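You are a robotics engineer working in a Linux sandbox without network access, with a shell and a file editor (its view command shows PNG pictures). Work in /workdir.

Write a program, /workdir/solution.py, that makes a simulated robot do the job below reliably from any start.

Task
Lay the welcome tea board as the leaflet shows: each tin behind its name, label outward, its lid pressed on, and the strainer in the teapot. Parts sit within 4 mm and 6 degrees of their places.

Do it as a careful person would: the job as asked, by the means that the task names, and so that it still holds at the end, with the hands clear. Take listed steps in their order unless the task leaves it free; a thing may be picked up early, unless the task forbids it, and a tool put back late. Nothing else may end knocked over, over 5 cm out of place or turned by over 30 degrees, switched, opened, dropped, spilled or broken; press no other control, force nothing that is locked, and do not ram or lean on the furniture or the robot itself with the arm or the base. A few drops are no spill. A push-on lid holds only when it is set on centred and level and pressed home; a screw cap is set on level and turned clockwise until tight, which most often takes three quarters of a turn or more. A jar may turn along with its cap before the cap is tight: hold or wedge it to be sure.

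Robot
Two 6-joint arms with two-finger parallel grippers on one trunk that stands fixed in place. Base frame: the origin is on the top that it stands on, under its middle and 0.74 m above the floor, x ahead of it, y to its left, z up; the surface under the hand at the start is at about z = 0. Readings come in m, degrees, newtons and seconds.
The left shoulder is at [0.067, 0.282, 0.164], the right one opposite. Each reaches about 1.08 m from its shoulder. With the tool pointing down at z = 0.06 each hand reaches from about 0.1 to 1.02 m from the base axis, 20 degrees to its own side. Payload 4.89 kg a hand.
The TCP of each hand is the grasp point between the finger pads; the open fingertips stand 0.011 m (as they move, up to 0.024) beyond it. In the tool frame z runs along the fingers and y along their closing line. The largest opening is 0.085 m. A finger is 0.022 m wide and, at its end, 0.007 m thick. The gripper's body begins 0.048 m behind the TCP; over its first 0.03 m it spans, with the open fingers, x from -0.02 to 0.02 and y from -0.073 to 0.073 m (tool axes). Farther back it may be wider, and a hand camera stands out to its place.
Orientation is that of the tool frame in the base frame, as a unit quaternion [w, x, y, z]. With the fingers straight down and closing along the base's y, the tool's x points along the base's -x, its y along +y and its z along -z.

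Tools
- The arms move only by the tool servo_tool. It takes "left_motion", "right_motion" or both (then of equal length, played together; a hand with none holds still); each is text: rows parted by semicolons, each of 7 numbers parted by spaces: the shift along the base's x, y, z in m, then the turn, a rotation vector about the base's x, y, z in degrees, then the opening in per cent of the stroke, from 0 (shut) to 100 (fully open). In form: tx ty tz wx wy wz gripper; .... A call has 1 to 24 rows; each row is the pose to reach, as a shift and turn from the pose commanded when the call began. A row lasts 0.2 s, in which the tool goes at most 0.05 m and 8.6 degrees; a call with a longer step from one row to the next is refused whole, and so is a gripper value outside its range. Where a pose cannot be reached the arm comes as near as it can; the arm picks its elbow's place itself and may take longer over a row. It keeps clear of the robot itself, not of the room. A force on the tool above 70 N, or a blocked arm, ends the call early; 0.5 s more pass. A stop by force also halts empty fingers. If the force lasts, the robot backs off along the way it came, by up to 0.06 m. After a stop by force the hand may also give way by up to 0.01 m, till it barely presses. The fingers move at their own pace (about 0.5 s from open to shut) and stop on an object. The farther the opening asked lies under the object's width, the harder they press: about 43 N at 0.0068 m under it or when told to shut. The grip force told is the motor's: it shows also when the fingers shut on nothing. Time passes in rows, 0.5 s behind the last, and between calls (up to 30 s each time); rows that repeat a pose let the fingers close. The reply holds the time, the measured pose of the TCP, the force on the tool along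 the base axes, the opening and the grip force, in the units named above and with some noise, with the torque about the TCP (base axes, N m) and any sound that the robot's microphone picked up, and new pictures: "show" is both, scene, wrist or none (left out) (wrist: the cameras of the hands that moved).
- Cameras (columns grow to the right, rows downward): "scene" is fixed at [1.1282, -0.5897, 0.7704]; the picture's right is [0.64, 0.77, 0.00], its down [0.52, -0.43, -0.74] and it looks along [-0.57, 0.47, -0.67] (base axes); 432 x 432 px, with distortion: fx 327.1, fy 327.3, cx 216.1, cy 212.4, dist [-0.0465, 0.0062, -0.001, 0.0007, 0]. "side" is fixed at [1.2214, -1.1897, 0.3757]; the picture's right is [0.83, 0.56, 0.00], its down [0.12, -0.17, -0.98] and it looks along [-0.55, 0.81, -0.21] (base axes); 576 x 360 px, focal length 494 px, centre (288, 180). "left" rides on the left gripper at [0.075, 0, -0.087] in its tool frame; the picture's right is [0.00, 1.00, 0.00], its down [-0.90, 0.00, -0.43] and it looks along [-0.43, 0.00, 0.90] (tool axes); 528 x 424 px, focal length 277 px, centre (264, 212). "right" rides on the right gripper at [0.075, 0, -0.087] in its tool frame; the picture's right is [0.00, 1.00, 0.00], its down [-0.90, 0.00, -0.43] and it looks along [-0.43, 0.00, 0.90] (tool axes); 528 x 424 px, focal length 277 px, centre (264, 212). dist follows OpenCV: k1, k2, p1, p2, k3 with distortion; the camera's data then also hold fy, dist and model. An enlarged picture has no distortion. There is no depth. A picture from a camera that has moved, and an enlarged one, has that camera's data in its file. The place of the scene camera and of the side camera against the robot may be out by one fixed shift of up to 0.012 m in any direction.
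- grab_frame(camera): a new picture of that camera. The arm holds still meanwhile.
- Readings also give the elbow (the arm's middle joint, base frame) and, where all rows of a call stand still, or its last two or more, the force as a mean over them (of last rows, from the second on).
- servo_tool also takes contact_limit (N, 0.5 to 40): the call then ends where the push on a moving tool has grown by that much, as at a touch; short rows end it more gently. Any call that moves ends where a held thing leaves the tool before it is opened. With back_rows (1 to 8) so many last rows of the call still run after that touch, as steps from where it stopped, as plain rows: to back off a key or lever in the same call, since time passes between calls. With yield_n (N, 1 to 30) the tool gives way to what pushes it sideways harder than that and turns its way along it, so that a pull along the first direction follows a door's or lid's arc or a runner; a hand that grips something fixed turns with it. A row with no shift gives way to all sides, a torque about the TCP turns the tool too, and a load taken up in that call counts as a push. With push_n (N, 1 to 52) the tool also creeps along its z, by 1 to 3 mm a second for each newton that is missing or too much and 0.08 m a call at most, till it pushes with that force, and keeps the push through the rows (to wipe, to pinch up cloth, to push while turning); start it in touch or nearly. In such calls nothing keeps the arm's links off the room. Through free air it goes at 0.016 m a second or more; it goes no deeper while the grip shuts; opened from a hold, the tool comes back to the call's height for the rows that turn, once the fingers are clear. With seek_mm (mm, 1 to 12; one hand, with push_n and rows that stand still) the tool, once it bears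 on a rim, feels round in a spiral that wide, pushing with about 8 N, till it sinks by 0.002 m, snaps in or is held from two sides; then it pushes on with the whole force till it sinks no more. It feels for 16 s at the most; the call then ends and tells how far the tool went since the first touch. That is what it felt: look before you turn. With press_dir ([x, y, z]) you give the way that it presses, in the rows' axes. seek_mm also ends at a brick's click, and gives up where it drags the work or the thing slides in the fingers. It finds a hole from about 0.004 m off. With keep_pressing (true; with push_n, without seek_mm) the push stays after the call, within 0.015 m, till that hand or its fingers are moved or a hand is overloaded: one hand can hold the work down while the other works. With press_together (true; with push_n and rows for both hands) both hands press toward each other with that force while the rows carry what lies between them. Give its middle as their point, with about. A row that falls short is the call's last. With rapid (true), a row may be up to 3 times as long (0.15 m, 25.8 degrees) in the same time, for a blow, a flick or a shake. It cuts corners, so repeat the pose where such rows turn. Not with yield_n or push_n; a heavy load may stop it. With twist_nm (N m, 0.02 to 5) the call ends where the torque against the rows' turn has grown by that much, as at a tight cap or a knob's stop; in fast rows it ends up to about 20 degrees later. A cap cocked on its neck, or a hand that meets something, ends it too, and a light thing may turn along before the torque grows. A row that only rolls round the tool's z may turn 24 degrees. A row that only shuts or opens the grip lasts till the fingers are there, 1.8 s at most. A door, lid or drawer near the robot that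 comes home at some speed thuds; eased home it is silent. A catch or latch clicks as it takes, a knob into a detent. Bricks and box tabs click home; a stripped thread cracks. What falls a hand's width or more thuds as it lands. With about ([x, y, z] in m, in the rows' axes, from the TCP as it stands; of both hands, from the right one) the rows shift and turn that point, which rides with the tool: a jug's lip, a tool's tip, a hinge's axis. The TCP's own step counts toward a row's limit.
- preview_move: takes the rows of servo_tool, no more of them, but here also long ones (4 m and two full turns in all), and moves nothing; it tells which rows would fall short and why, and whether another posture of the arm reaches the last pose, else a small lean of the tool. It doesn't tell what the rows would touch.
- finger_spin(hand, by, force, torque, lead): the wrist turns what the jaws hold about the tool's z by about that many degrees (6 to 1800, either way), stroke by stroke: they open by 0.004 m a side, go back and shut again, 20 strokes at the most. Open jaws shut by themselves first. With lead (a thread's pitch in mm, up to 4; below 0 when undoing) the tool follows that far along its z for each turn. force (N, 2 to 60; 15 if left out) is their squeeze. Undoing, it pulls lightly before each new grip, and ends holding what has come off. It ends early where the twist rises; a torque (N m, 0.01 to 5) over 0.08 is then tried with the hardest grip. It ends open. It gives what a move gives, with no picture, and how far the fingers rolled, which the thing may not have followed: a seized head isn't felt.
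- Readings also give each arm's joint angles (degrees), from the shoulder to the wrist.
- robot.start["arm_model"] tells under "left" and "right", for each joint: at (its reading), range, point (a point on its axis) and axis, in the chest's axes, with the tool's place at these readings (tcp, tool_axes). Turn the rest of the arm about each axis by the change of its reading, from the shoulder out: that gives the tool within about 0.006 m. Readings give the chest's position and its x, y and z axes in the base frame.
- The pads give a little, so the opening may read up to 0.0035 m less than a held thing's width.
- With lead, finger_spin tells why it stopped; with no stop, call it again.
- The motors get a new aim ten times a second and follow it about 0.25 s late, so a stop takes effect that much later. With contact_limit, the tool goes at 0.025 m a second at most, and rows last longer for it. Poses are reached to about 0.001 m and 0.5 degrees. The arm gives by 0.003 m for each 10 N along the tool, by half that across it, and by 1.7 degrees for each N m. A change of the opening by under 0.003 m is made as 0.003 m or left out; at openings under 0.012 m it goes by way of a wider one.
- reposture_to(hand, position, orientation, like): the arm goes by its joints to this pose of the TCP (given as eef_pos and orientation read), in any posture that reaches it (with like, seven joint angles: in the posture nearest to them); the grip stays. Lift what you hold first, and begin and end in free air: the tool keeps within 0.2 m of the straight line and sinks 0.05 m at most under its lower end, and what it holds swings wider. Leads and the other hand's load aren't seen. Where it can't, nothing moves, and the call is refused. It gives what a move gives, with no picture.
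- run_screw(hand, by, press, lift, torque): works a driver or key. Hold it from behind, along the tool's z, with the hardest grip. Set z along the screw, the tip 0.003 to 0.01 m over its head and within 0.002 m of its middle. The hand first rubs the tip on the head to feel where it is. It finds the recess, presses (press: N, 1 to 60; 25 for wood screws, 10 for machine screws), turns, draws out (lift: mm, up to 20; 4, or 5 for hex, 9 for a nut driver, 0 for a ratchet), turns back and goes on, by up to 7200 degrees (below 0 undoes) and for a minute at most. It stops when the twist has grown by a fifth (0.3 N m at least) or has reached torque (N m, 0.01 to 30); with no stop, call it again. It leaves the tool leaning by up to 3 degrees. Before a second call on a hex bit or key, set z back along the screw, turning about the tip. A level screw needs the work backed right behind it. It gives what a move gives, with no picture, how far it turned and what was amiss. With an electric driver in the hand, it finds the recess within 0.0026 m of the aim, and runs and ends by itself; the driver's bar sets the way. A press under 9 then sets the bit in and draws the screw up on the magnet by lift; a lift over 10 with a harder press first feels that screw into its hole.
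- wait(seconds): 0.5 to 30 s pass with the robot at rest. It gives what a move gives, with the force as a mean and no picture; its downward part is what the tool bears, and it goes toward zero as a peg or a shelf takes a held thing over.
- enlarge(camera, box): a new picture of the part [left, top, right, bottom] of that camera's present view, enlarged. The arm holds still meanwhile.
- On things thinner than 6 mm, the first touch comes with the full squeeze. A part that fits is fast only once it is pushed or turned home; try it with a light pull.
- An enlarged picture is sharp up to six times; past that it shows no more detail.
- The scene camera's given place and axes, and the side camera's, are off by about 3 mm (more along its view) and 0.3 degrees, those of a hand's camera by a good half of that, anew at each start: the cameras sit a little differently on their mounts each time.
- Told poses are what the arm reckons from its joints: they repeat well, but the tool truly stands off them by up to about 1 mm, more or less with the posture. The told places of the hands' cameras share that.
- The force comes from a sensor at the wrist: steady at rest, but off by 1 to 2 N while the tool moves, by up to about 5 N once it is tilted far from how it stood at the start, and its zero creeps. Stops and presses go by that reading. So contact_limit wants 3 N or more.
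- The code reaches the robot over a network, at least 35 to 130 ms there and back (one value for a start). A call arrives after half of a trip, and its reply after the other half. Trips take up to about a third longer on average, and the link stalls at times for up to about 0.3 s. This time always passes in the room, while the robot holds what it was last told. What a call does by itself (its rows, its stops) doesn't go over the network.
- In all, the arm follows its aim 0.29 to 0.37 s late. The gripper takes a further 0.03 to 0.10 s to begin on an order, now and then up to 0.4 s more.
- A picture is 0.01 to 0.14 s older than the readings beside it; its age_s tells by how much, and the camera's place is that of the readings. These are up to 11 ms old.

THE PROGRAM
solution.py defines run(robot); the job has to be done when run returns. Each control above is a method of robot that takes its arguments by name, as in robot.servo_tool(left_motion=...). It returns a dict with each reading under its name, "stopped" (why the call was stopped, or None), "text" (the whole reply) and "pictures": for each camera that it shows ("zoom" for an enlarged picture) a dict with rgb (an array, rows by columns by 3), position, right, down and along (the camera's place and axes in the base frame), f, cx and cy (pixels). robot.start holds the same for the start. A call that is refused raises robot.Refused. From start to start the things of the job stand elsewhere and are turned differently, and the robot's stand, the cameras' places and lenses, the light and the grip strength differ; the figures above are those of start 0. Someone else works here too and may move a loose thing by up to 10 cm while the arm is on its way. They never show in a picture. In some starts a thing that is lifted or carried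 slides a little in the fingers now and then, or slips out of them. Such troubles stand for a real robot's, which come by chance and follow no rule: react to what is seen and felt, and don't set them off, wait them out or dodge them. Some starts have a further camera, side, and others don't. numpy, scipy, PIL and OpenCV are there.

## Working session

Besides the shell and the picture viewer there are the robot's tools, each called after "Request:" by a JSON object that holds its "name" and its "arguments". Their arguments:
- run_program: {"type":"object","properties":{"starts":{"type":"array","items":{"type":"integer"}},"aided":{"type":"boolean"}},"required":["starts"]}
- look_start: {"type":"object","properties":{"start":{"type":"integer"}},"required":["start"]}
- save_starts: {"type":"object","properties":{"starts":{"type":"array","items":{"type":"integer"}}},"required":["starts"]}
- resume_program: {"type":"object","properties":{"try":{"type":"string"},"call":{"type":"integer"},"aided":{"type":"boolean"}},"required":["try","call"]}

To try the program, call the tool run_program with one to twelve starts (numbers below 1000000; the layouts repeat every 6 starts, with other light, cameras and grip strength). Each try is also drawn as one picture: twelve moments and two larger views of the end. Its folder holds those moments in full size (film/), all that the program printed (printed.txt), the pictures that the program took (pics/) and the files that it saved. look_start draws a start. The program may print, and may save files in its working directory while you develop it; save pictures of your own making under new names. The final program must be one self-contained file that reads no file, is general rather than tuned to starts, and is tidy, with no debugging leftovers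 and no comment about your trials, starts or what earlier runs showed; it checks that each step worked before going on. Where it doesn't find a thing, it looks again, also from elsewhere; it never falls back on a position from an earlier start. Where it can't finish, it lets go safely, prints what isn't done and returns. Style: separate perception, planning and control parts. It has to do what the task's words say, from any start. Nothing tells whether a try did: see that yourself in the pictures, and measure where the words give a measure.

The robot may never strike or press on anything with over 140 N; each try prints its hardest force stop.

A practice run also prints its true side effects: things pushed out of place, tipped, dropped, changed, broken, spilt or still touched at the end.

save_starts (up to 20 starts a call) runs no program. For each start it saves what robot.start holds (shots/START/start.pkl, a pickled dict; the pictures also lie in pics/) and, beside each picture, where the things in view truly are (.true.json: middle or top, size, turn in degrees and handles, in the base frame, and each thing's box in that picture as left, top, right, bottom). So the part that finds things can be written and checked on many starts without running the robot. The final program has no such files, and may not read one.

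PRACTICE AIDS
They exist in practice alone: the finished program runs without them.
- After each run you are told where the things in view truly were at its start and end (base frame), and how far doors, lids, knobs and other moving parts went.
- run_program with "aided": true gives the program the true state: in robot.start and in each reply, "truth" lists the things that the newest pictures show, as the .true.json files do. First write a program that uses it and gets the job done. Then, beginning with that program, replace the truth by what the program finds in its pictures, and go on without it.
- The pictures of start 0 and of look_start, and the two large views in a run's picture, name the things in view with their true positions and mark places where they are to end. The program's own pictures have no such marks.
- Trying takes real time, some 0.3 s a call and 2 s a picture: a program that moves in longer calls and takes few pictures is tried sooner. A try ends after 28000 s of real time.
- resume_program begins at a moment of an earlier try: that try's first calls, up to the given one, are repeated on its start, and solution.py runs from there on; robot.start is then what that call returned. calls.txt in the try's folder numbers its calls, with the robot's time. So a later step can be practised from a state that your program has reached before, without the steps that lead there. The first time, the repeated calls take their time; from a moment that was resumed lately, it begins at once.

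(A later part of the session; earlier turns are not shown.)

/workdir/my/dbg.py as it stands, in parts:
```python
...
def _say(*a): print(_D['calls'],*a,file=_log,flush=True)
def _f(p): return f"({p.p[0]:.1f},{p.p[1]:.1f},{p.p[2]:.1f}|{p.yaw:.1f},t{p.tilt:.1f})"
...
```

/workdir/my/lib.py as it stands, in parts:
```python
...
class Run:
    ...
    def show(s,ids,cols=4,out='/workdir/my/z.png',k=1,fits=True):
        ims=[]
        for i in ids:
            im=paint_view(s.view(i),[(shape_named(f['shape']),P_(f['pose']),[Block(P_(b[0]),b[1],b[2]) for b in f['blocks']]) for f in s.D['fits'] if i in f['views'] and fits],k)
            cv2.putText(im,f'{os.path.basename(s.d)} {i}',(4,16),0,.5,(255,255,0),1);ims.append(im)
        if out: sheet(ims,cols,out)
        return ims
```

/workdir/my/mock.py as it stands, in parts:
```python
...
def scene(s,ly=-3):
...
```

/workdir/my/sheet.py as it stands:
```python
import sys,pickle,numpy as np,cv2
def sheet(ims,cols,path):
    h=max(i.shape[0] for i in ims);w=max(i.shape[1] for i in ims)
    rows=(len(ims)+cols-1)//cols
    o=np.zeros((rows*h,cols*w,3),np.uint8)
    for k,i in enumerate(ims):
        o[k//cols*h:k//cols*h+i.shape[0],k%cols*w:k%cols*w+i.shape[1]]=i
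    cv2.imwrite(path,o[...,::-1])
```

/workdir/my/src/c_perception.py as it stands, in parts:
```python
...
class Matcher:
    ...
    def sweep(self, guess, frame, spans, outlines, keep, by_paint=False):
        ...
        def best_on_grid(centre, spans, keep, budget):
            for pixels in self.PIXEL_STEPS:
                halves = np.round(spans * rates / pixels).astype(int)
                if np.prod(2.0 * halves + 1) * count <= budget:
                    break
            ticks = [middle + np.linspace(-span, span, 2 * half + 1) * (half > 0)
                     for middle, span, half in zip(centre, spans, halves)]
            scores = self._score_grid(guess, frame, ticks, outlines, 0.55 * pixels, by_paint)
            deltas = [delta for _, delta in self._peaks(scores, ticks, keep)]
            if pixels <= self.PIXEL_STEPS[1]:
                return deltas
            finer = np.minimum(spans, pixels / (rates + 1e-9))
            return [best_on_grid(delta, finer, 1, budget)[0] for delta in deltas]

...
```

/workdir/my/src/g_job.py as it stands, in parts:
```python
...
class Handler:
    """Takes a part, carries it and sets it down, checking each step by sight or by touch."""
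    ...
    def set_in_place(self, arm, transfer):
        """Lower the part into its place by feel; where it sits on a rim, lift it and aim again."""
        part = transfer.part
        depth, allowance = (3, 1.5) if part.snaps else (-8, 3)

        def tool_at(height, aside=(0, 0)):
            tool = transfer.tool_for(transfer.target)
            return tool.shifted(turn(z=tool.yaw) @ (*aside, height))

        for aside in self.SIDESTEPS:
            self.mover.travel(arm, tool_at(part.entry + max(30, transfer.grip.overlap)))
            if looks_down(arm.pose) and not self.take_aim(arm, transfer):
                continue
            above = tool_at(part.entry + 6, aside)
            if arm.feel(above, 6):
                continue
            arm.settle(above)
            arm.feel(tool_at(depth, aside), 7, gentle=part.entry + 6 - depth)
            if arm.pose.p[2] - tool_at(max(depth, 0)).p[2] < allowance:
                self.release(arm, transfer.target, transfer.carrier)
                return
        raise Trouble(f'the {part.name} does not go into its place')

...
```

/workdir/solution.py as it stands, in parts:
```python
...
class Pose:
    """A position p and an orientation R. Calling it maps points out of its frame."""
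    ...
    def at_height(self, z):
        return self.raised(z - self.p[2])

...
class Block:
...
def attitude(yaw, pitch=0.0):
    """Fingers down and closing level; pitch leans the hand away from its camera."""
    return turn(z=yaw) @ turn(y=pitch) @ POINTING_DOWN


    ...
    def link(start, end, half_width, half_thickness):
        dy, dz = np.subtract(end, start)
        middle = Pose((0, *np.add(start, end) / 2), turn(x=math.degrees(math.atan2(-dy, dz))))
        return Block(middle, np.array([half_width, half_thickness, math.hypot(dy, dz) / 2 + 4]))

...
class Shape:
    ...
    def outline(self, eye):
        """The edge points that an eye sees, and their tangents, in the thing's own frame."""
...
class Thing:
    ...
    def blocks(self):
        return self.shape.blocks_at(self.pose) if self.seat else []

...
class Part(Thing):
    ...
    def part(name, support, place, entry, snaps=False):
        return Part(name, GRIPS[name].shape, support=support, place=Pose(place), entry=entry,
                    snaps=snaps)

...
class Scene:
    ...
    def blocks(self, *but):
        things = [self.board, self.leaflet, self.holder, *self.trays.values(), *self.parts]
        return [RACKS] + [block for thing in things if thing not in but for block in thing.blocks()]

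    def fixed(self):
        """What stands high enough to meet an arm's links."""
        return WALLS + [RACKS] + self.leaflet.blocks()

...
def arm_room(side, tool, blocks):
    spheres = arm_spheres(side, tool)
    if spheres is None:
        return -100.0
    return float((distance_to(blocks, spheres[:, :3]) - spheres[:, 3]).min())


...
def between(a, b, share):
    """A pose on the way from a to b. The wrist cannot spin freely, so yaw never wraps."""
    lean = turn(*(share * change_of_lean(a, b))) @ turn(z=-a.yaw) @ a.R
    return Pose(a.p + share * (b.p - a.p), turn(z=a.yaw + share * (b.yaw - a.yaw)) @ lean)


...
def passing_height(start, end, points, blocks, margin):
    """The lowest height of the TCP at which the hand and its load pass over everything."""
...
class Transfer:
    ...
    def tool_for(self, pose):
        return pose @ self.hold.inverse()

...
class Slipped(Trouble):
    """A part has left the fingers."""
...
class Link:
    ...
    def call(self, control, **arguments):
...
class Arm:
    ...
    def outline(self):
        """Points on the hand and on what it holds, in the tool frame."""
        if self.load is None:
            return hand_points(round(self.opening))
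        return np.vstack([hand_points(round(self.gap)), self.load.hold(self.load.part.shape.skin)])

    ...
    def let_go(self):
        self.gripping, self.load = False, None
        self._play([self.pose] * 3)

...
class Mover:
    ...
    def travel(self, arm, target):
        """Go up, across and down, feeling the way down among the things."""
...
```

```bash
    path=[g,g.at_height(max(h,190))]+poses_along([g.at_height(h),e.at_height(h)],30,10)+[e.at_height(max(h,190)),e]
    ar=[arm_room(t.side,q,S.fixed()) for q in path];hr=hand_room(g,pts,B,S.level(p.middle)+8),hand_room(e,pts,B,8)
    return min(ar),hr,f'{p.name:14}{t.side:6}{"" if t.carrier else "FREE"} yaw {g.yaw:5.0f}>{e.yaw:5.0f} lean {lean_of(g):3.0f}>{lean_of(e):3.0f} hand {hr[0]:3.0f} {hr[1]:3.0f} arm {ar[0]:3.0f} {ar[-1]:3.0f} min {min(ar):3.0f} h {h:.0f}'
if __name__=='__main__':
  for s in range(6):
    S=scene(s);print('--',s);T=time.time()
    for p in S.parts:
        take_nearest(p,S.parts);t0=time.time();t=plan_transfer(S,p);dt=time.time()-t0;a,hr,txt=describe(S,p,t)
        if a<15 or min(hr)<4 or 'lean   0>  0' not in txt or dt>2 or not t.carrier or s==0: print(txt,f'{dt:.1f}s')
        p.put(t.target,t.carrier)
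    print('total',round(time.time()-T,1))
EOF
./build.sh; python3 mock.py
```

```text
2159 solution.py
-- 0
bottle        right  yaw    -5>   -5 lean   0>  0 hand  73 100 arm  49 106 min  49 h 185 0.1s
bottle        right  yaw    55>   55 lean   6>  6 hand  83  35 arm  22  93 min  22 h 221 0.3s
sencha tin    left   yaw   -91>  -95 lean  12> 12 hand  14  14 arm  31  78 min  31 h 166 0.1s
breakfast tin left   yaw    89>   85 lean   0>  0 hand  11  20 arm  71  81 min  65 h 112 0.0s
jasmine tin   left   yaw    89>   85 lean   0>  0 hand  11  20 arm  47  78 min  47 h 148 0.0s
tin lid       left   yaw    40>   40 lean   0>  0 hand   4   6 arm  32  87 min  32 h 128 0.5s
tin lid       left   yaw    -5>   -5 lean   0>  0 hand  16   6 arm  36  90 min  36 h 128 0.1s
tin lid       left   yaw    40>   40 lean  18> 18 hand   6   5 arm  29  89 min  29 h 129 2.6s
teapot        right  yaw    84>   85 lean   0>  0 hand  28  52 arm  24  52 min  24 h 138 0.0s
strainer      right  yaw    40>   40 lean   0>  0 hand  44   8 arm  25  53 min  25 h 171 0.4s
cup           left   yaw    40>   40 lean   0>  0 hand  19  15 arm  55  28 min  28 h 131 0.1s
cup           left   yaw    40>   40 lean   0>  0 hand  20  10 arm  44  34 min  34 h 131 0.1s
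sugar jar     left   yaw    70>   55 lean  12> 12 hand  25  12 arm  24  39 min  24 h 92 1.8s
jar lid       left   yaw   -35>  -35 lean   6>  6 hand  45   9 arm  29  35 min  29 h 118 0.5s
teapot lid    right  yaw    40>   40 lean   0>  0 hand  16  10 arm  28  57 min  23 h 181 0.3s
spoon         right  yaw    84>   85 lean   0>  0 hand  33  32 arm  21  69 min  21 h 239 0.0s
spoon         right  yaw    84>   85 lean   0>  0 hand  33  32 arm  21  74 min  21 h 260 0.0s
total 7.7
-- 1
bottle        right  yaw    61>   61 lean   6>  6 hand  84  35 arm  19  87 min  16 h 221 0.6s
sencha tin    left   yaw   -97>  -89 lean  12> 12 hand  12  14 arm  31  83 min  31 h 166 0.1s
tin lid       left   yaw    31>   31 lean   0>  0 hand   4   6 arm  23  85 min  23 h 128 0.4s
tin lid       left   yaw    31>   31 lean  12> 12 hand   5   5 arm  27  70 min  27 h 129 1.7s
teapot        right  yaw    82>   91 lean   6>  6 hand  28  51 arm  23  58 min  23 h 139 0.0s
strainer      right  yaw    61>   61 lean   6>  6 hand  42   8 arm  20  55 min  20 h 172 0.9s
sugar jar     left   yaw   -59>  -59 lean  12> 12 hand  23  12 arm  27  47 min  27 h 92 0.9s
total 6.7
-- 2
bottle        right  yaw   -11>  -11 lean  12> 12 hand  73  24 arm  23  75 min  22 h 221 1.8s
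sencha tin    left   yaw   -95>  -86 lean   6>  6 hand  13  20 arm  20  85 min  20 h 166 0.1s
tin lid       left   yaw    34>   34 lean  12> 12 hand   5   5 arm  33  89 min  33 h 129 1.5s
sugar jar     left   yaw   -56>  -56 lean  12> 12 hand  23  12 arm  30  42 min  30 h 92 2.5s
total 8.1
-- 3
bottle        right  yaw   -72>  -57 lean  12> 12 hand  76  32 arm  25 111 min  25 h 221 1.2s
tin lid       left   yaw     3>  -27 lean   0>  0 hand   4   6 arm  38  86 min  38 h 128 0.4s
tin lid       left   yaw   -42>  -42 lean   6>  6 hand   3   6 arm  22  91 min  22 h 129 1.3s
sugar jar     left   yaw   -57>  -57 lean   6>  6 hand  23  12 arm  27  42 min  27 h 91 0.8s
total 5.8
-- 4
bottle        right  yaw   -21>  -21 lean   6>  6 hand  74  24 arm  21  79 min  16 h 221 1.5s
sencha tin    left   yaw   -80>  -96 lean   6>  6 hand  13  20 arm  31  81 min  31 h 166 0.1s
tin lid       left   yaw     9>   24 lean   0>  0 hand   4   6 arm  17  87 min  17 h 128 0.7s
tin lid       left   yaw    54>   54 lean  18> 18 hand   5   5 arm  22  89 min  22 h 129 1.1s
strainer      right  yaw    54>   54 lean   6>  6 hand  43   8 arm  21  37 min  21 h 172 0.7s
sugar jar     left   yaw    54>   54 lean  12> 12 hand  21  12 arm  29  34 min  29 h 92 0.8s
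jar lid       left   yaw   -36>  -36 lean   6>  6 hand  46   9 arm  25  29 min  25 h 118 0.5s
total 7.1
-- 5
bottle        right  yaw    32>   32 lean   6>  6 hand  77  25 arm  22  84 min  22 h 221 3.3s
sencha tin    left   yaw   -90>  -88 lean   6>  6 hand  13  20 arm  28  80 min  28 h 166 0.1s
tin lid       left   yaw     2>  -28 lean   0>  0 hand   4   6 arm  30  87 min  30 h 128 0.4s
tin lid       left   yaw    32>   32 lean  12> 12 hand   4   5 arm  26  89 min  26 h 129 3.9s
sugar jar     left   yaw    77>   62 lean   6>  6 hand  25  15 arm  22  43 min  22 h 91 2.4s
total 12.1
```

Request:
{"name": "run_program", "arguments": {"starts": [25], "aided": true}}

```text
start 25: the program ran to its end; ended at 740 s after 403 calls; force stops 0; side effects: none; picture: runs/018_start25/film.png
truly, at the start (base frame, m): bamboo tea board middle [0.424, -0.077, 0.027], turned 91.0 degrees; small water bottle middle [0.369, -0.512, 0.076], turned 82.0 degrees; small water bottle middle [0.391, -0.358, 0.076], turned 82.0 degrees; sencha tea tin middle [0.395, 0.389, 0.041], turned 83.0 degrees; breakfast tea tin middle [0.376, 0.234, 0.041], turned 83.0 degrees; jasmine tea tin middle [0.385, 0.312, 0.041], turned 83.0 degrees; teapot middle [0.515, -0.457, 0.047], turned 82.0 degrees; tea strainer middle [0.412, -0.44, 0.032], turned 82.0 degrees; teapot lid middle [0.594, -0.54, 0.022], turned 82.0 degrees; tea cup middle [0.457, 0.223, 0.032], turned 83.0 degrees; tea cup middle [0.467, 0.304, 0.032], turned 83.0 degrees; sugar jar middle [0.476, 0.382, 0.029], turned 83.0 degrees; sugar jar lid middle [0.55, 0.33, 0.022], turned 83.0 degrees; sugar spoon middle [0.602, -0.464, 0.064], turned 82.0 degrees; sugar spoon middle [0.611, -0.4, 0.064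], turned 82.0 degrees; tin lid middle [0.606, 0.211, 0.013], turned 173.0 degrees
truly, at the end (base frame, m): bamboo tea board middle [0.424, -0.077, 0.027], turned 91.0 degrees; small water bottle middle [0.346, -0.233, 0.08], turned 81.0 degrees; small water bottle middle [0.345, -0.152, 0.08], turned 82.0 degrees; sencha tea tin middle [0.344, -0.058, 0.045], turned 90.0 degrees; breakfast tea tin middle [0.344, 0.012, 0.045], turned 91.0 degrees; jasmine tea tin middle [0.342, 0.082, 0.045], turned 91.0 degrees; teapot middle [0.486, -0.189, 0.051], turned 90.0 degrees; tea strainer middle [0.486, -0.187, 0.076], turned 69.0 degrees; teapot lid middle [0.486, -0.187, 0.11], turned 82.0 degrees; tea cup middle [0.501, -0.052, 0.036], turned 83.0 degrees; tea cup middle [0.5, 0.016, 0.036], turned 83.0 degrees; sugar jar middle [0.5, 0.084, 0.033], turned 83.0 degrees; sugar jar lid middle [0.501, 0.084, 0.065], turned 82.0 degrees; sugar spoon middle [0.433, -0.023, 0.08], turned 91.0 degrees; sugar spoon middle [0.432, 0.047, 0.08], turned 91.0 degrees; tin lid middle [0.344, -0.058, 0.077], turned 171.0 degrees
the tea board is laid
```

```bash
cd /workdir; cat > my/log.sh <<'EOF'
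#!/bin/bash
# summary of notable events
for d in "$@"; do for f in /workdir/runs/$d*/dbg.txt; do echo "== $(basename $(dirname $f)) snaps $(grep -c 'heard: snap' $f) aims $(grep -c take_aim $f)"; grep -E "RAISE|  \* |Error|END|search|examine|read_label|lose|FREE|FAULT|short (-[3-9]|[2-9]|[1-9][0-9])" $f | grep -v "heard: snap$" | cut -c1-170; done; done
EOF
my/log.sh 018; grep -E "release|SPOON " runs/018_start25/dbg.txt | cut -c1-120; sed -n '/review/,$p' runs/018_start25/dbg.txt | cut -c1-120
```

```text
== 018_start25 snaps 3 aims 17
150 release tin lid short 2.5
176 release tin lid short 3.6
200 release tin lid short 3.1
362 release spoon short -4.8
382 release spoon short 2.6
403 END cpu 42
34   fit SPOON (604.6,-464.7,8.0|-8.0,t0.0) d 0.0 -0.0 -0.0 -0.0 0.0 -0.0 s0.14 p1.00
34   fit SPOON (613.5,-401.3,8.0|-8.0,t0.0) d 0.0 0.0 0.0 0.0 0.0 0.0 s0.21 p1.00
49 release bottle short -1.0
66 release bottle short 0.8
89 release sencha tin short 0.7
111 release breakfast tin short -0.3
130 release jasmine tin short 0.9
150 release tin lid short 2.5
176 release tin lid short 3.6
200 release tin lid short 3.1
226 release teapot short 0.8
246 release strainer short -0.9
266 release cup short -0.2
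286 release cup short 0.2
303 release sugar jar short -0.4
323 release jar lid short -0.5
344 release teapot lid short 0.1
360   fit SPOON (429.6,47.1,103.5|1.0,t1.6) d -0.0 0.5 -0.0 1.4 0.0 -0.0 s0.46 p1.00
360   fit SPOON (429.5,47.1,99.0|1.0,t1.7) d -0.0 0.1 -0.0 0.1 0.0 0.0 s0.52 p1.00
362 release spoon short -4.8
366   fit SPOON (430.9,46.2,24.0|3.8,t0.0) d -2.7 -0.8 -0.0 -0.0 0.0 3.0 s0.43 p1.00
378   fit SPOON (432.7,-22.9,104.4|0.8,t1.5) d 0.0 -0.1 0.0 1.4 0.0 -0.0 s0.36 p1.00
378   fit SPOON (432.6,-22.9,101.4|0.8,t1.5) d 0.0 0.1 0.0 0.0 0.0 0.0 s0.40 p1.00
382 release spoon short 2.6
386   fit SPOON (433.1,-23.7,23.6|1.6,t0.0) d -1.2 -1.1 -0.4 0.0 -0.0 0.7 s0.48 p1.00
390   fit SPOON (430.8,46.4,24.0|3.9,t0.0) d 0.0 0.0 0.0 -0.0 -0.0 0.0 s0.30 p1.00
390   fit SPOON (433.3,-23.9,23.6|1.5,t0.0) d 0.0 0.0 -0.0 -0.0 0.0 -0.0 s0.28 p1.00
386 review
386 find_board right
388   fit BOARD (423.3,-77.9,-0.0|0.9,t0.0) d -0.8 -1.2 -0.0 -0.0 -0.0 -0.3 s0.68 p1.00
388   fit BOARD (423.3,-77.9,-0.0|0.9,t0.0) d 0.1 -0.1 -0.0 -0.0 -0.0 -0.0 s0.67 p1.00
390   fit BOTTLE (344.5,-153.5,11.0|0.9,t0.0) d 0.6 0.0 -0.0 0.0 0.0 0.0 s0.66 p1.00
390   fit BOTTLE (345.9,-233.5,11.3|0.9,t0.0) d 0.8 0.5 -0.0 -0.0 0.0 -0.0 s0.65 p1.00
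390   fit TIN_LID (343.9,-59.2,70.8|0.3,t0.0) d 0.5 0.5 -0.0 0.0 0.0 0.0 s0.59 p1.00
390   fit TIN_LID (343.2,10.6,70.7|1.3,t0.0) d 0.4 -0.2 -0.0 -0.0 0.0 -0.0 s0.63 p1.00
390   fit TIN_LID (341.8,80.1,71.1|-0.0,t0.0) d 0.1 -0.8 -0.0 -0.0 0.0 0.0 s0.61 p1.00
390   fit CUP (500.5,-52.1,9.3|0.9,t0.0) d -0.5 0.3 -0.0 0.0 0.0 0.0 s0.75 p1.00
390   fit CUP (498.8,15.5,9.3|0.9,t0.0) d -0.4 -0.2 0.0 0.0 0.0 -0.0 s0.71 p1.00
390   fit JAR_LID (500.0,83.8,48.7|0.9,t0.0) d 0.0 -0.0 -0.0 -0.0 0.0 0.0 s0.55 p0.97
390   fit TEAPOT_LID (485.6,-188.3,93.5|-13.6,t0.0) d 0.1 -1.0 -0.0 -0.0 -0.0 -0.0 s0.46 p0.88
390   fit SPOON (430.8,46.4,24.0|3.9,t0.0) d 0.0 0.0 0.0 -0.0 -0.0 0.0 s0.30 p1.00
390   fit SPOON (433.3,-23.9,23.6|1.5,t0.0) d 0.0 0.0 -0.0 -0.0 0.0 -0.0 s0.28 p1.00
393   fit LEAFLET (270.2,-2.3,0.0|1.5,t0.0) d -0.3 1.3 0.0 -0.0 -0.0 0.6 s0.76 p1.00
393   fit LEAFLET (267.2,110.2,0.0|1.6,t0.0) d 0.1 -0.9 0.0 -0.0 -0.0 -0.2 s0.47 p1.00
393   fit LEAFLET (270.2,-2.3,0.0|1.5,t0.0) d 1.6 1.7 0.0 -0.0 -0.0 -0.0 s0.76 p1.00
393 slide_leaflet  
397    feel {'contact_limit': 6}  z 130.0 F [ 1.1 -1.   2.7] gap 0.0
398    feel {'contact_limit': 15}  z 130.6 F [0.6 0.7 2.5] gap 0.0
401   fit LEAFLET (267.9,-125.5,0.0|-0.2,t0.0) d -1.6 1.4 0.0 0.0 -0.0 0.8 s0.80 p1.00
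401   fit LEAFLET (308.1,-126.3,-0.0|-0.2,t0.0) d 0.4 0.6 -0.0 0.0 0.0 -0.2 s0.52 p1.00
401   fit LEAFLET (268.1,-12.7,0.0|-0.2,t0.0) d -1.4 -1.1 0.0 -0.0 -0.0 -0.2 s0.41 p1.00
401   fit LEAFLET (188.0,-124.1,0.0|-0.1,t0.0) d 1.4 -1.0 0.0 -0.0 0.0 -0.1 s0.46 p1.00
403 END cpu 42
```

View /workdir/runs/018_start25/film.png

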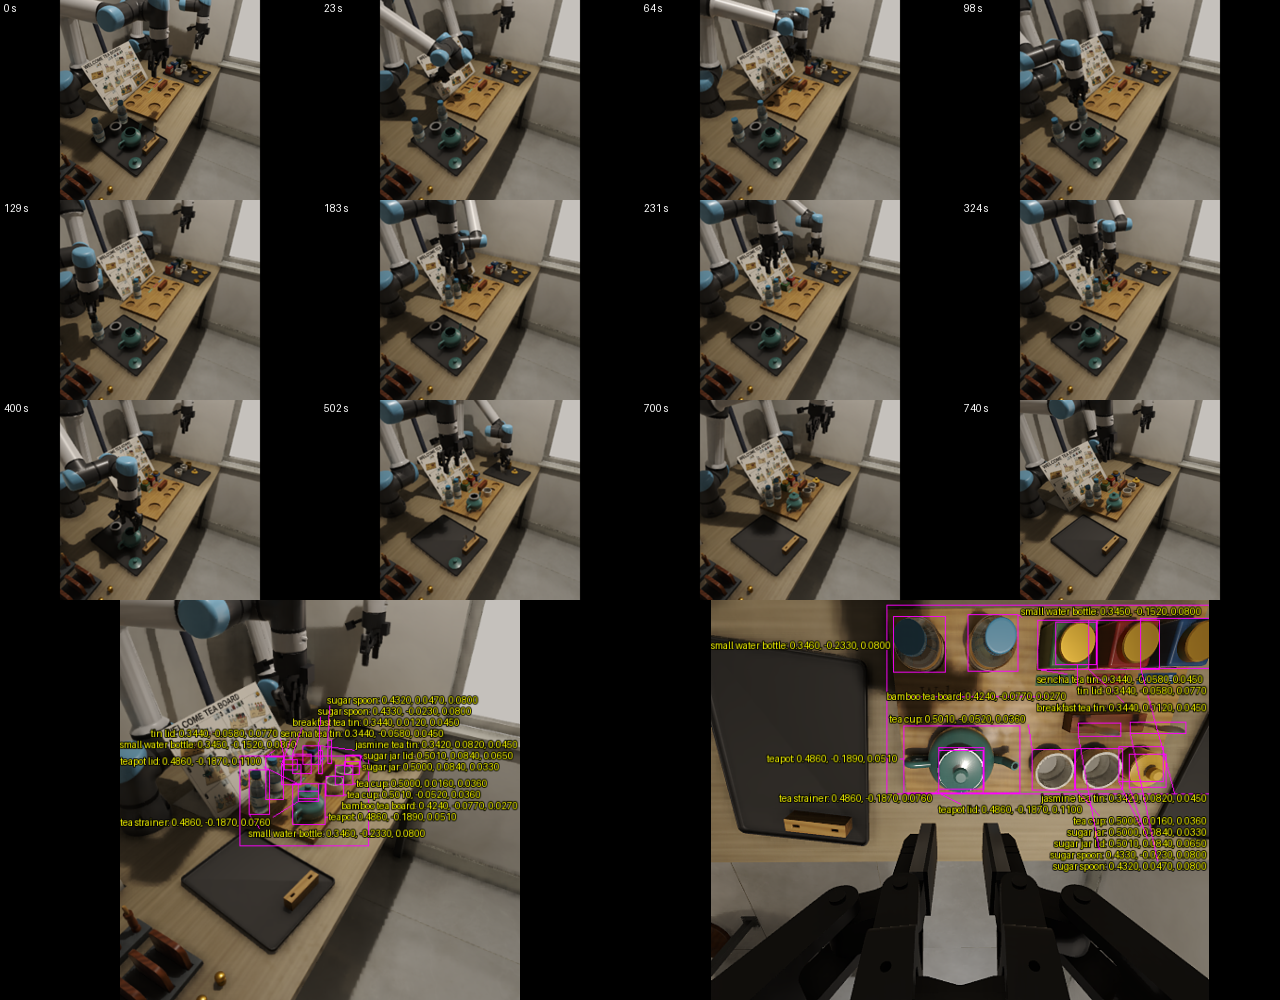

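```bash
cd /workdir/my
cat > fault.py <<'EOF'

# ---------------------------------------------------------------- development only: drop parts on purpose
import zlib as _zl
_F={'done':set()};_P,_TILT=0.3,(25,55)
_pu=Handler.pick_up
def _drop(self,arm,transfer):
    _pu(self,arm,transfer)
    if 'rng' not in _F: _F['rng']=np.random.default_rng(_zl.crc32(arm.link.robot.start['pictures']['scene']['rgb'].tobytes()))
    r=_F['rng'];part=transfer.part
    if part in _F['done']: return
    _F['done'].add(part)
    if r.random()>_P: return
    share,tilt=r.uniform(0,0.8),r.uniform(*_TILT)*r.choice([-1,1])
    t=between(arm.pose,transfer.tool_for(transfer.target),share)
    for sg in (1,-1,0):
        u=Pose(t.p,attitude(t.yaw,sg*tilt))
        u=u.at_height(passing_height(arm.pose,u,arm.outline(),self.scene.blocks(part),25))
        if arm_room(arm.side,u,self.scene.fixed())>15: break
    self.mover.travel(arm,u)
    _say('FAULT',part.name,_f(part.pose))
    arm.let_go();arm.link.call('wait',seconds=1.0)
    raise Slipped(part)
Handler.pick_up=_drop
EOF
cat > build.sh <<'EOF'
#!/bin/bash
cd /workdir; case "$1" in final) cat my/src/[a-g]_*.py;; fault) cat my/src/[a-g]_*.py my/dbg.py my/fault.py;; *) cat my/src/[a-g]_*.py my/dbg.py;; esac > solution.py
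python3 -c "import ast;ast.parse(open('/workdir/solution.py').read())" && wc -l solution.py
EOF
python3 - <<'EOF'
def sub(f,a,b,n=1):
    s=open(f).read(); assert s.count(a)>=1,(f,a); open(f,'w').write(s.replace(a,b,n))
sub('src/g_job.py',"(3, 1.5) if part.snaps else (-8, 3)","(3, 1.5) if part.snaps else (-8, max(3, part.entry / 4))")
EOF
cp -r src src_v2; ./build.sh fault
```

```text
2182 solution.py
```

Request:
{"name": "run_program", "arguments": {"starts": [24,26,27], "aided": true}}

```text
start 24: the program crashed; ended at 190 s after 92 calls; force stops 0; side effects: none; picture: runs/019_start24/film.png
truly, at the start (base frame, m): bamboo tea board middle [0.494, -0.08, 0.027], turned 85.0 degrees; small water bottle middle [0.373, -0.503, 0.076], turned 84.0 degrees; small water bottle middle [0.389, -0.348, 0.076], turned 84.0 degrees; sencha tea tin middle [0.377, 0.391, 0.041], turned 89.0 degrees; breakfast tea tin middle [0.374, 0.235, 0.041], turned 89.0 degrees; jasmine tea tin middle [0.375, 0.313, 0.041], turned 89.0 degrees; teapot middle [0.517, -0.442, 0.047], turned 84.0 degrees; tea strainer middle [0.413, -0.429, 0.032], turned 84.0 degrees; teapot lid middle [0.599, -0.523, 0.022], turned 84.0 degrees; tea cup middle [0.456, 0.233, 0.032], turned 89.0 degrees; tea cup middle [0.457, 0.314, 0.032], turned 89.0 degrees; sugar jar middle [0.459, 0.393, 0.029], turned 89.0 degrees; sugar jar lid middle [0.537, 0.348, 0.022], turned 89.0 degrees; sugar spoon middle [0.604, -0.446, 0.064], turned 84.0 degrees; sugar spoon middle [0.611, -0.382, 0.064], turned 84.0 degrees; tin lid middle [0.605, 0.235, 0.013], turned 179.0 degrees
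truly, at the end (base frame, m): bamboo tea board middle [0.494, -0.08, 0.027], turned 85.0 degrees; small water bottle middle [0.373, -0.503, 0.076], turned 84.0 degrees; small water bottle middle [0.42, -0.419, 0.031], turned 116.0 degrees; sencha tea tin middle [0.377, 0.391, 0.041], turned 89.0 degrees; breakfast tea tin middle [0.374, 0.235, 0.041], turned 89.0 degrees; jasmine tea tin middle [0.375, 0.313, 0.041], turned 89.0 degrees; teapot middle [0.517, -0.442, 0.047], turned 84.0 degrees; tea strainer middle [0.426, -0.476, 0.032], turned 69.0 degrees; teapot lid middle [0.599, -0.523, 0.022], turned 84.0 degrees; tea cup middle [0.456, 0.233, 0.032], turned 89.0 degrees; tea cup middle [0.457, 0.314, 0.032], turned 89.0 degrees; sugar jar middle [0.459, 0.393, 0.029], turned 89.0 degrees; sugar jar lid middle [0.537, 0.348, 0.022], turned 89.0 degrees; sugar spoon middle [0.604, -0.446, 0.064], turned 84.0 degrees; sugar spoon middle [0.611, -0.382, 0.064], turned 84.0 degrees; tin lid middle [0.605, 0.235, 0.013], turned 179.0 degrees
e7 if spans[:2].max() > 60 else 2e6)
  File "solution.py", line 821, in best_on_grid
    return [best_on_grid(delta, finer, 1, budget)[0] for delta in deltas]
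            ~~~~~~~~~~~~^^^^^^^^^^^^^^^^^^^^^^^^^
  File "solution.py", line 821, in best_on_grid
    return [best_on_grid(delta, finer, 1, budget)[0] for delta in deltas]
            ~~~~~~~~~~~~^^^^^^^^^^^^^^^^^^^^^^^^^
  File "solution.py", line 821, in best_on_grid
    return [best_on_grid(delta, finer, 1, budget)[0] for delta in deltas]
            ~~~~~~~~~~~~^^^^^^^^^^^^^^^^^^^^^^^^^
  [Previous line repeated 971 more times]
  File "solution.py", line 817, in best_on_grid
    deltas = [delta for _, delta in self._peaks(scores, ticks, keep)]
                                    ~~~~~~~~~~~^^^^^^^^^^^^^^^^^^^^^
  File "solution.py", line 831, in _peaks
    peaks = np.argwhere(scores == maximum_filter(scores, 3))
                                  ~~~~~~~~~~~~~~^^^^^^^^^^^
    return _min_or_max_filter(input, size, footprint, None, output, mode,
                              cval, origin, 0, axes)
    output = _ni_support._get_output(output, input)
    output = np.zeros(shape, dtype=input.dtype.name)
                                   ^^^^^^^^^^^^^^^^
    if _name_includes_bit_suffix(dtype):
       ~~~~~~~~~~~~~~~~~~~~~~~~~^^^^^^^
    elif np.issubdtype(dtype, np.flexible) and _isunsized(dtype):
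         ~~~~~~~~~~~~~^^^^^^^^^^^^^^^^^^^^
    if not issubclass_(arg1, generic):
           ~~~~~~~~~~~^^^^^^^^^^^^^^^
RecursionError: maximum recursion depth exceeded

start 26: the program crashed; ended at 324 s after 170 calls; force stops 0; side effects: none; picture: runs/019_start26/film.png
truly, at the start (base frame, m): bamboo tea board middle [0.466, -0.071, 0.027], turned 94.0 degrees; small water bottle middle [0.404, -0.53, 0.076], turned 93.0 degrees; small water bottle middle [0.396, -0.374, 0.076], turned 93.0 degrees; sencha tea tin middle [0.409, 0.379, 0.041], turned 85.0 degrees; breakfast tea tin middle [0.396, 0.223, 0.041], turned 85.0 degrees; jasmine tea tin middle [0.402, 0.301, 0.041], turned 85.0 degrees; teapot middle [0.537, -0.447, 0.047], turned 93.0 degrees; tea strainer middle [0.432, -0.45, 0.032], turned 93.0 degrees; teapot lid middle [0.631, -0.514, 0.022], turned 93.0 degrees; tea cup middle [0.478, 0.216, 0.032], turned 85.0 degrees; tea cup middle [0.484, 0.296, 0.032], turned 85.0 degrees; sugar jar middle [0.491, 0.375, 0.029], turned 85.0 degrees; sugar jar lid middle [0.566, 0.326, 0.022], turned 85.0 degrees; sugar spoon middle [0.623, -0.437, 0.064], turned 93.0 degrees; sugar spoon middle [0.62, -0.373, 0.064], turned 93.0 degrees; tin lid middle [0.626, 0.208, 0.013], turned 175.0 degrees
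truly, at the end (base frame, m): bamboo tea board middle [0.466, -0.071, 0.027], turned 94.0 degrees; small water bottle middle [0.398, -0.231, 0.08], turned 92.0 degrees; small water bottle middle [0.392, -0.152, 0.08], turned -3.0 degrees; sencha tea tin middle [0.385, -0.058, 0.045], turned 94.0 degrees; breakfast tea tin middle [0.397, 0.242, 0.041], turned 87.0 degrees; jasmine tea tin middle [0.402, 0.301, 0.041], turned 85.0 degrees; teapot middle [0.537, -0.447, 0.047], turned 93.0 degrees; tea strainer middle [0.432, -0.45, 0.032], turned 93.0 degrees; teapot lid middle [0.631, -0.514, 0.022], turned 93.0 degrees; tea cup middle [0.478, 0.216, 0.032], turned 85.0 degrees; tea cup middle [0.484, 0.296, 0.032], turned 85.0 degrees; sugar jar middle [0.491, 0.375, 0.029], turned 85.0 degrees; sugar jar lid middle [0.566, 0.326, 0.022], turned 85.0 degrees; sugar spoon middle [0.623, -0.437, 0.064], turned 93.0 degrees; sugar spoon middle [0.62, -0.373, 0.064], turned 93.0 degrees; tin lid middle [0.626, 0.208, 0.013], turned 175.0 degrees
e7 if spans[:2].max() > 60 else 2e6)
  File "solution.py", line 821, in best_on_grid
    return [best_on_grid(delta, finer, 1, budget)[0] for delta in deltas]
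            ~~~~~~~~~~~~^^^^^^^^^^^^^^^^^^^^^^^^^
  File "solution.py", line 821, in best_on_grid
    return [best_on_grid(delta, finer, 1, budget)[0] for delta in deltas]
            ~~~~~~~~~~~~^^^^^^^^^^^^^^^^^^^^^^^^^
  File "solution.py", line 821, in best_on_grid
    return [best_on_grid(delta, finer, 1, budget)[0] for delta in deltas]
            ~~~~~~~~~~~~^^^^^^^^^^^^^^^^^^^^^^^^^
  [Previous line repeated 968 more times]
  File "solution.py", line 817, in best_on_grid
    deltas = [delta for _, delta in self._peaks(scores, ticks, keep)]
                                    ~~~~~~~~~~~^^^^^^^^^^^^^^^^^^^^^
  File "solution.py", line 831, in _peaks
    peaks = np.argwhere(scores == maximum_filter(scores, 3))
                                  ~~~~~~~~~~~~~~^^^^^^^^^^^
    return _min_or_max_filter(input, size, footprint, None, output, mode,
                              cval, origin, 0, axes)
    output = _ni_support._get_output(output, input)
    output = np.zeros(shape, dtype=input.dtype.name)
                                   ^^^^^^^^^^^^^^^^
    if _name_includes_bit_suffix(dtype):
       ~~~~~~~~~~~~~~~~~~~~~~~~~^^^^^^^
    elif np.issubdtype(dtype, np.flexible) and _isunsized(dtype):
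         ~~~~~~~~~~~~~^^^^^^^^^^^^^^^^^^^^
    if not issubclass_(arg1, generic):
           ~~~~~~~~~~~^^^^^^^^^^^^^^^
RecursionError: maximum recursion depth exceeded

start 27: the program crashed; ended at 275 s after 141 calls; force stops 0; side effects: none; picture: runs/019_start27/film.png
truly, at the start (base frame, m): bamboo tea board middle [0.491, -0.087, 0.027], turned 93.0 degrees; small water bottle middle [0.382, -0.53, 0.076], turned 92.0 degrees; small water bottle middle [0.376, -0.374, 0.076], turned 92.0 degrees; sencha tea tin middle [0.411, 0.353, 0.041], turned 92.0 degrees; breakfast tea tin middle [0.416, 0.197, 0.041], turned 92.0 degrees; jasmine tea tin middle [0.414, 0.275, 0.041], turned 92.0 degrees; teapot middle [0.516, -0.449, 0.047], turned 92.0 degrees; tea strainer middle [0.411, -0.451, 0.032], turned 92.0 degrees; teapot lid middle [0.608, -0.517, 0.022], turned 92.0 degrees; tea cup middle [0.498, 0.198, 0.032], turned 92.0 degrees; tea cup middle [0.496, 0.279, 0.032], turned 92.0 degrees; sugar jar middle [0.493, 0.358, 0.029], turned 92.0 degrees; sugar jar lid middle [0.573, 0.318, 0.022], turned 92.0 degrees; sugar spoon middle [0.602, -0.441, 0.064], turned 92.0 degrees; sugar spoon middle [0.599, -0.377, 0.064], turned 92.0 degrees; tin lid middle [0.647, 0.208, 0.013], turned -178.0 degrees
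truly, at the end (base frame, m): bamboo tea board middle [0.491, -0.087, 0.027], turned 93.0 degrees; small water bottle middle [0.419, -0.244, 0.08], turned 92.0 degrees; small water bottle middle [0.414, -0.166, 0.08], turned 92.0 degrees; sencha tea tin middle [0.41, -0.07, 0.045], turned 92.0 degrees; breakfast tea tin middle [0.406, -0.001, 0.045], turned 92.0 degrees; jasmine tea tin middle [0.416, 0.267, 0.03], turned -83.0 degrees; teapot middle [0.516, -0.449, 0.047], turned 92.0 degrees; tea strainer middle [0.411, -0.451, 0.032], turned 92.0 degrees; teapot lid middle [0.608, -0.517, 0.022], turned 92.0 degrees; tea cup middle [0.498, 0.198, 0.032], turned 92.0 degrees; tea cup middle [0.496, 0.279, 0.032], turned 92.0 degrees; sugar jar middle [0.493, 0.358, 0.029], turned 92.0 degrees; sugar jar lid middle [0.573, 0.318, 0.022], turned 92.0 degrees; sugar spoon middle [0.602, -0.441, 0.064], turned 92.0 degrees; sugar spoon middle [0.599, -0.377, 0.064], turned 92.0 degrees; tin lid middle [0.647, 0.208, 0.013], turned -178.0 degrees
e7 if spans[:2].max() > 60 else 2e6)
  File "solution.py", line 821, in best_on_grid
    return [best_on_grid(delta, finer, 1, budget)[0] for delta in deltas]
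            ~~~~~~~~~~~~^^^^^^^^^^^^^^^^^^^^^^^^^
  File "solution.py", line 821, in best_on_grid
    return [best_on_grid(delta, finer, 1, budget)[0] for delta in deltas]
            ~~~~~~~~~~~~^^^^^^^^^^^^^^^^^^^^^^^^^
  File "solution.py", line 821, in best_on_grid
    return [best_on_grid(delta, finer, 1, budget)[0] for delta in deltas]
            ~~~~~~~~~~~~^^^^^^^^^^^^^^^^^^^^^^^^^
  [Previous line repeated 968 more times]
  File "solution.py", line 817, in best_on_grid
    deltas = [delta for _, delta in self._peaks(scores, ticks, keep)]
                                    ~~~~~~~~~~~^^^^^^^^^^^^^^^^^^^^^
  File "solution.py", line 831, in _peaks
    peaks = np.argwhere(scores == maximum_filter(scores, 3))
                                  ~~~~~~~~~~~~~~^^^^^^^^^^^
    return _min_or_max_filter(input, size, footprint, None, output, mode,
                              cval, origin, 0, axes)
    output = _ni_support._get_output(output, input)
    output = np.zeros(shape, dtype=input.dtype.name)
                                   ^^^^^^^^^^^^^^^^
    if _name_includes_bit_suffix(dtype):
       ~~~~~~~~~~~~~~~~~~~~~~~~~^^^^^^^
    elif np.issubdtype(dtype, np.flexible) and _isunsized(dtype):
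         ~~~~~~~~~~~~~^^^^^^^^^^^^^^^^^^^^
    if not issubclass_(arg1, generic):
           ~~~~~~~~~~~^^^^^^^^^^^^^^^
RecursionError: maximum recursion depth exceeded
```

```bash
cd /workdir/my; python3 - <<'EOF'
def sub(f,a,b,n=1):
    s=open(f).read(); assert s.count(a)>=1,(f,a); open(f,'w').write(s.replace(a,b,n))
sub('src/c_perception.py',"finer = np.minimum(spans, pixels / (rates + 1e-9))","finer = np.minimum(spans, pixels / 1.5 / (rates + 1e-9))")
EOF
for s in 24 26 27; do echo == $s; sed -n '/FAULT/,$p' ../runs/019_start$s/dbg.txt | grep -v "^ \|^Trace\|feel" | cut -c1-130 | tail -32; done
```

```text
== 24
56 lose bottle
56 examine bottle
63   fit BOTTLE (357.9,-448.6,31.0|26.0,t90.2) d 0.2 1.0 1.2 1.3 3.0 -0.9 s0.44 p1.00
63 RAISE there is no room to move the bottle
63 recover bottle
63 find_board right
65   fit BOARD (493.9,-80.0,-0.0|-5.0,t0.0) d 1.0 -0.0 -0.0 0.0 0.0 -0.0 s0.71 p1.00
65   fit BOARD (493.9,-80.0,0.0|-5.0,t0.0) d -0.1 -0.2 -0.0 0.0 0.0 0.0 s0.71 p1.00
65 examine bottle
72   fit BOTTLE (357.6,-449.1,31.5|26.1,t90.2) d -0.3 -0.3 0.5 -0.5 -0.2 0.1 s0.46 p1.00
72 advance bottle
72 search strainer
72 survey  
76   fit BOTTLE (357.4,-449.0,31.5|26.0,t90.2) d -0.1 -0.0 -0.0 -0.0 0.0 -0.1 s0.45 p1.00
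76   fit BOTTLE (372.5,-502.4,6.0|-0.0,t0.0) d 0.2 -0.3 0.0 0.0 0.0 0.0 s0.62 p1.00
76   fit TEAPOT (517.5,-440.0,6.0|-5.8,t0.0) d 0.6 -0.5 0.0 -0.0 -0.0 0.0 s0.63 p0.83
76   fit STRAINER (517.9,-442.0,47.3|-5.8,t0.0) d 0.4 -2.0 1.8 0.0 0.0 -0.0 s0.33 p0.62
76   fit STRAINER (426.2,-475.6,6.0|-0.0,t0.0) d -0.0 -0.4 -0.0 -0.0 0.0 -0.0 s0.71 p1.00
76   fit STRAINER (426.3,-475.6,6.0|0.0,t0.0) d -6.1 -6.5 -0.0 -0.0 0.0 0.0 s0.71 p1.00
76 examine strainer
83   fit STRAINER (426.7,-475.2,6.0|-0.0,t0.2) d 0.5 0.3 0.0 0.1 0.2 -0.0 s0.66 p1.00
83   fit STRAINER (426.8,-475.3,6.0|-0.0,t0.0) d 0.1 -0.0 0.0 0.0 0.0 0.0 s0.66 p1.00
83 RAISE there is no room to move the bottle
83 recover bottle
83 find_board right
85   fit BOARD (494.3,-79.9,-0.0|-5.0,t0.0) d -1.2 0.1 -0.0 0.0 0.0 -0.1 s0.70 p1.00
85   fit BOARD (494.3,-79.9,-0.0|-5.0,t0.0) d 0.4 0.1 -0.0 0.0 0.0 -0.0 s0.71 p1.00
85 examine bottle
92 Traceback (most recent call last):
RecursionError: maximum recursion depth exceeded

92 END cpu 72
== 26
136   fit TIN_green (384.1,-56.4,60.8|4.3,t0.1) d -0.2 0.1 0.4 0.1 -0.1 -0.0 s0.66 p0.53
140 release sencha tin short -0.4
142 inspect left sencha tin
143   fit BOARD (467.3,-70.4,0.0|4.3,t0.0) d 0.3 0.1 0.0 0.0 -0.0 -0.0 s0.67 p0.92
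144   fit TIN_green (386.7,-56.9,10.2|4.1,t0.0) d 0.7 -0.5 0.2 -0.0 -0.0 -0.2 s0.81 p0.55
144 advance breakfast tin
144 plan breakfast tin left place (396.1,224.3,6.0|-4.8,t0.0)>(380.7,13.4,10.0|4.3,t0.0) yaw 85>94 lean 0>0 0.0s
148   fit TIN_red (396.4,224.2,6.0|-4.6,t0.0) d 0.3 -0.1 0.0 0.0 0.0 0.2 s0.75 p0.70
148 pick_up left breakfast tin
152   fit TIN_red (396.8,224.3,6.0|-4.1,t0.2) d 0.5 -0.0 -0.0 0.0 -0.0 -0.0 s0.65 p0.25
155 FAULT breakfast tin (396.2,233.3,50.0|-3.4,t30.0)
157 RAISE the breakfast tin slipped out of the fingers
157 lose breakfast tin
157 recover breakfast tin
157 find_board left
159   fit BOARD (466.9,-70.2,-0.0|4.4,t0.0) d -0.6 -0.2 -0.0 0.0 0.0 -0.6 s0.67 p1.00
159   fit BOARD (466.9,-70.2,0.0|4.4,t0.0) d -0.3 0.2 -0.0 0.0 0.0 0.0 s0.67 p1.00
159 advance breakfast tin
159 search breakfast tin
159 survey  
163   fit TIN_blue (403.0,302.5,6.0|-5.6,t0.0) d 0.5 0.3 -0.0 0.0 0.0 -0.6 s0.66 p0.88
163   fit CUP (478.3,217.0,6.0|0.0,t0.0) d 0.3 0.1 0.0 0.0 0.0 0.0 s0.71 p1.00
163   fit CUP (485.0,298.0,6.0|0.0,t0.0) d 0.3 0.4 -0.0 0.0 -0.0 0.0 s0.71 p1.00
163   fit JAR (491.5,376.6,6.0|0.0,t0.0) d 0.2 0.2 -0.0 0.0 0.0 0.0 s0.73 p0.97
163   fit TIN_red (381.0,13.1,10.0|4.4,t0.0) d 0.7 -0.4 -0.0 -0.0 -0.0 -0.0 s0.05 p0.00
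163   fit TIN_red (397.6,243.5,6.0|-2.4,t0.0) d -0.6 0.3 0.0 0.0 -0.0 -2.4 s0.74 p0.95
163   fit TIN_red (397.6,243.5,6.0|-2.3,t0.0) d 2.3 -5.4 0.0 0.0 -0.0 -2.3 s0.74 p0.95
163 examine breakfast tin
170 Traceback (most recent call last):
RecursionError: maximum recursion depth exceeded

170 END cpu 85
== 27
126 FAULT jasmine tin (411.4,299.8,57.8|3.1,t44.0)
128 RAISE the jasmine tin slipped out of the fingers
128 lose jasmine tin
128 recover jasmine tin
128 find_board left
130   fit BOARD (490.5,-84.9,-0.0|2.8,t0.0) d 0.1 -1.5 -0.0 0.0 0.0 0.2 s0.69 p1.00
130   fit BOARD (490.5,-84.9,-0.0|2.8,t0.0) d -0.3 0.4 -0.0 0.0 0.0 0.0 s0.69 p1.00
130 advance jasmine tin
130 search jasmine tin
130 survey  
134   fit CUP (497.6,200.4,6.0|0.0,t0.0) d 0.1 0.1 -0.0 -0.0 0.0 0.0 s0.72 p1.00
134   fit CUP (494.9,281.5,6.0|0.0,t0.0) d 0.1 0.2 -0.0 0.0 0.0 -0.0 s0.71 p1.00
134   fit JAR (492.4,360.5,6.0|0.0,t0.0) d 0.0 0.1 -0.0 -0.0 0.0 0.0 s0.69 p0.97
134   fit TIN_blue (404.8,70.8,10.0|2.8,t0.0) d 2.0 -0.3 -0.0 0.0 0.0 -0.0 s0.43 p0.00
134 tumbled  
134   fit TIN_blue (419.0,265.6,66.0|106.9,t151.1) d -0.2 1.7 -5.6 -0.8 -0.7 -1.3 s0.45 p0.85
134 examine jasmine tin
141 Traceback (most recent call last):
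RecursionError: maximum recursion depth exceeded

141 END cpu 81
```

```bash
cd /workdir/my; sed -n '/FAULT/,/^56 lose/p' ../runs/019_start24/dbg.txt | cut -c1-130; python3 - <<'EOF'
from lib import *
a=Run('019_start24');b=Run('019_start27');print(a.ids,b.ids[-8:])
ims=a.show([i for i in a.ids if i in (47,49,63)],out=None,fits=False)+b.show(b.ids[-5:-2],out=None,fits=False)
sheet(ims,3,'z.png')
for r,n in ((a,'bottle'),(b,'jasmine')):
    c,T=r.D['truth'][-1];T=T['things'] if isinstance(T,dict) else T
    print([t for t in T if n in t['name']])
EOF
```

```text
41 FAULT bottle (313.7,-272.2,68.1|-5.0,t35.9)
43 RAISE the bottle slipped out of the fingers
43 lose bottle
43 recover bottle
43 find_board right
45   fit BOARD (494.0,-79.9,-0.0|-5.0,t0.0) d 1.1 0.1 -0.0 0.0 0.0 -0.1 s0.71 p1.00
45   fit BOARD (494.0,-79.9,0.0|-5.0,t0.0) d 0.0 0.1 -0.0 0.0 0.0 -0.0 s0.71 p1.00
45 advance bottle
45 search bottle
45 survey  
49   fit STRAINER (406.2,-425.8,6.0|-0.0,t0.0) d -6.4 2.4 -0.0 -0.0 -0.0 -0.0 s0.12 p0.78
49 lose strainer
49   fit BOTTLE (409.2,-150.3,7.7|-5.0,t0.0) d 1.4 -2.6 -2.3 0.0 0.0 0.0 s0.16 p0.00
49 tumbled  
49   fit BOTTLE (358.1,-450.6,27.4|26.8,t88.4) d 1.0 -3.1 1.9 -1.9 -2.8 -1.7 s0.51 p1.00
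49   fit BOTTLE (358.2,-450.6,27.2|26.8,t88.1) d 1.0 1.9 2.1 -2.0 -3.0 4.0 s0.51 p1.00
49   fit BOTTLE (357.3,-450.2,34.2|27.1,t95.4) d -0.2 -2.7 -9.9 3.7 -8.9 3.5 s0.40 p1.00
49 examine bottle
55    feel {'contact_limit': 6}  z 175.1 F [-1.2  0.8  1.8] gap 47.2
56   fit BOTTLE (358.0,-449.0,31.8|26.8,t91.9) d -0.0 1.4 0.0 -1.7 3.2 -0.2 s0.37 p1.00
56 lose bottle
[2, 10, 13, 15, 18, 20, 22, 25, 27, 30, 32, 34, 36, 39, 45, 47, 49, 51, 53, 56, 58, 60, 63, 65, 67, 69, 72, 74, 76, 78, 80, 83, 85, 87, 89, 92] [118, 123, 130, 132, 134, 136, 138, 141]
[{'name': 'small water bottle', 'centre': [0.373, -0.503, 0.076], 'size': [0.05, 0.05, 0.14], 'yaw': 84.0, 'tilt': 0, 'foot_top_z': [0.006, 0.146]}, {'name': 'small water bottle', 'centre': [0.42, -0.419, 0.031], 'size': [0.05, 0.05, 0.14], 'yaw': 116.0, 'tilt': 90, 'foot_top_z': [0.005, 0.057]}]
[{'name': 'jasmine tea tin', 'centre': [0.416, 0.267, 0.03], 'size': [0.048, 0.048, 0.069], 'yaw': -83.0, 'tilt': 90, 'foot_top_z': [0.006, 0.054]}]
```

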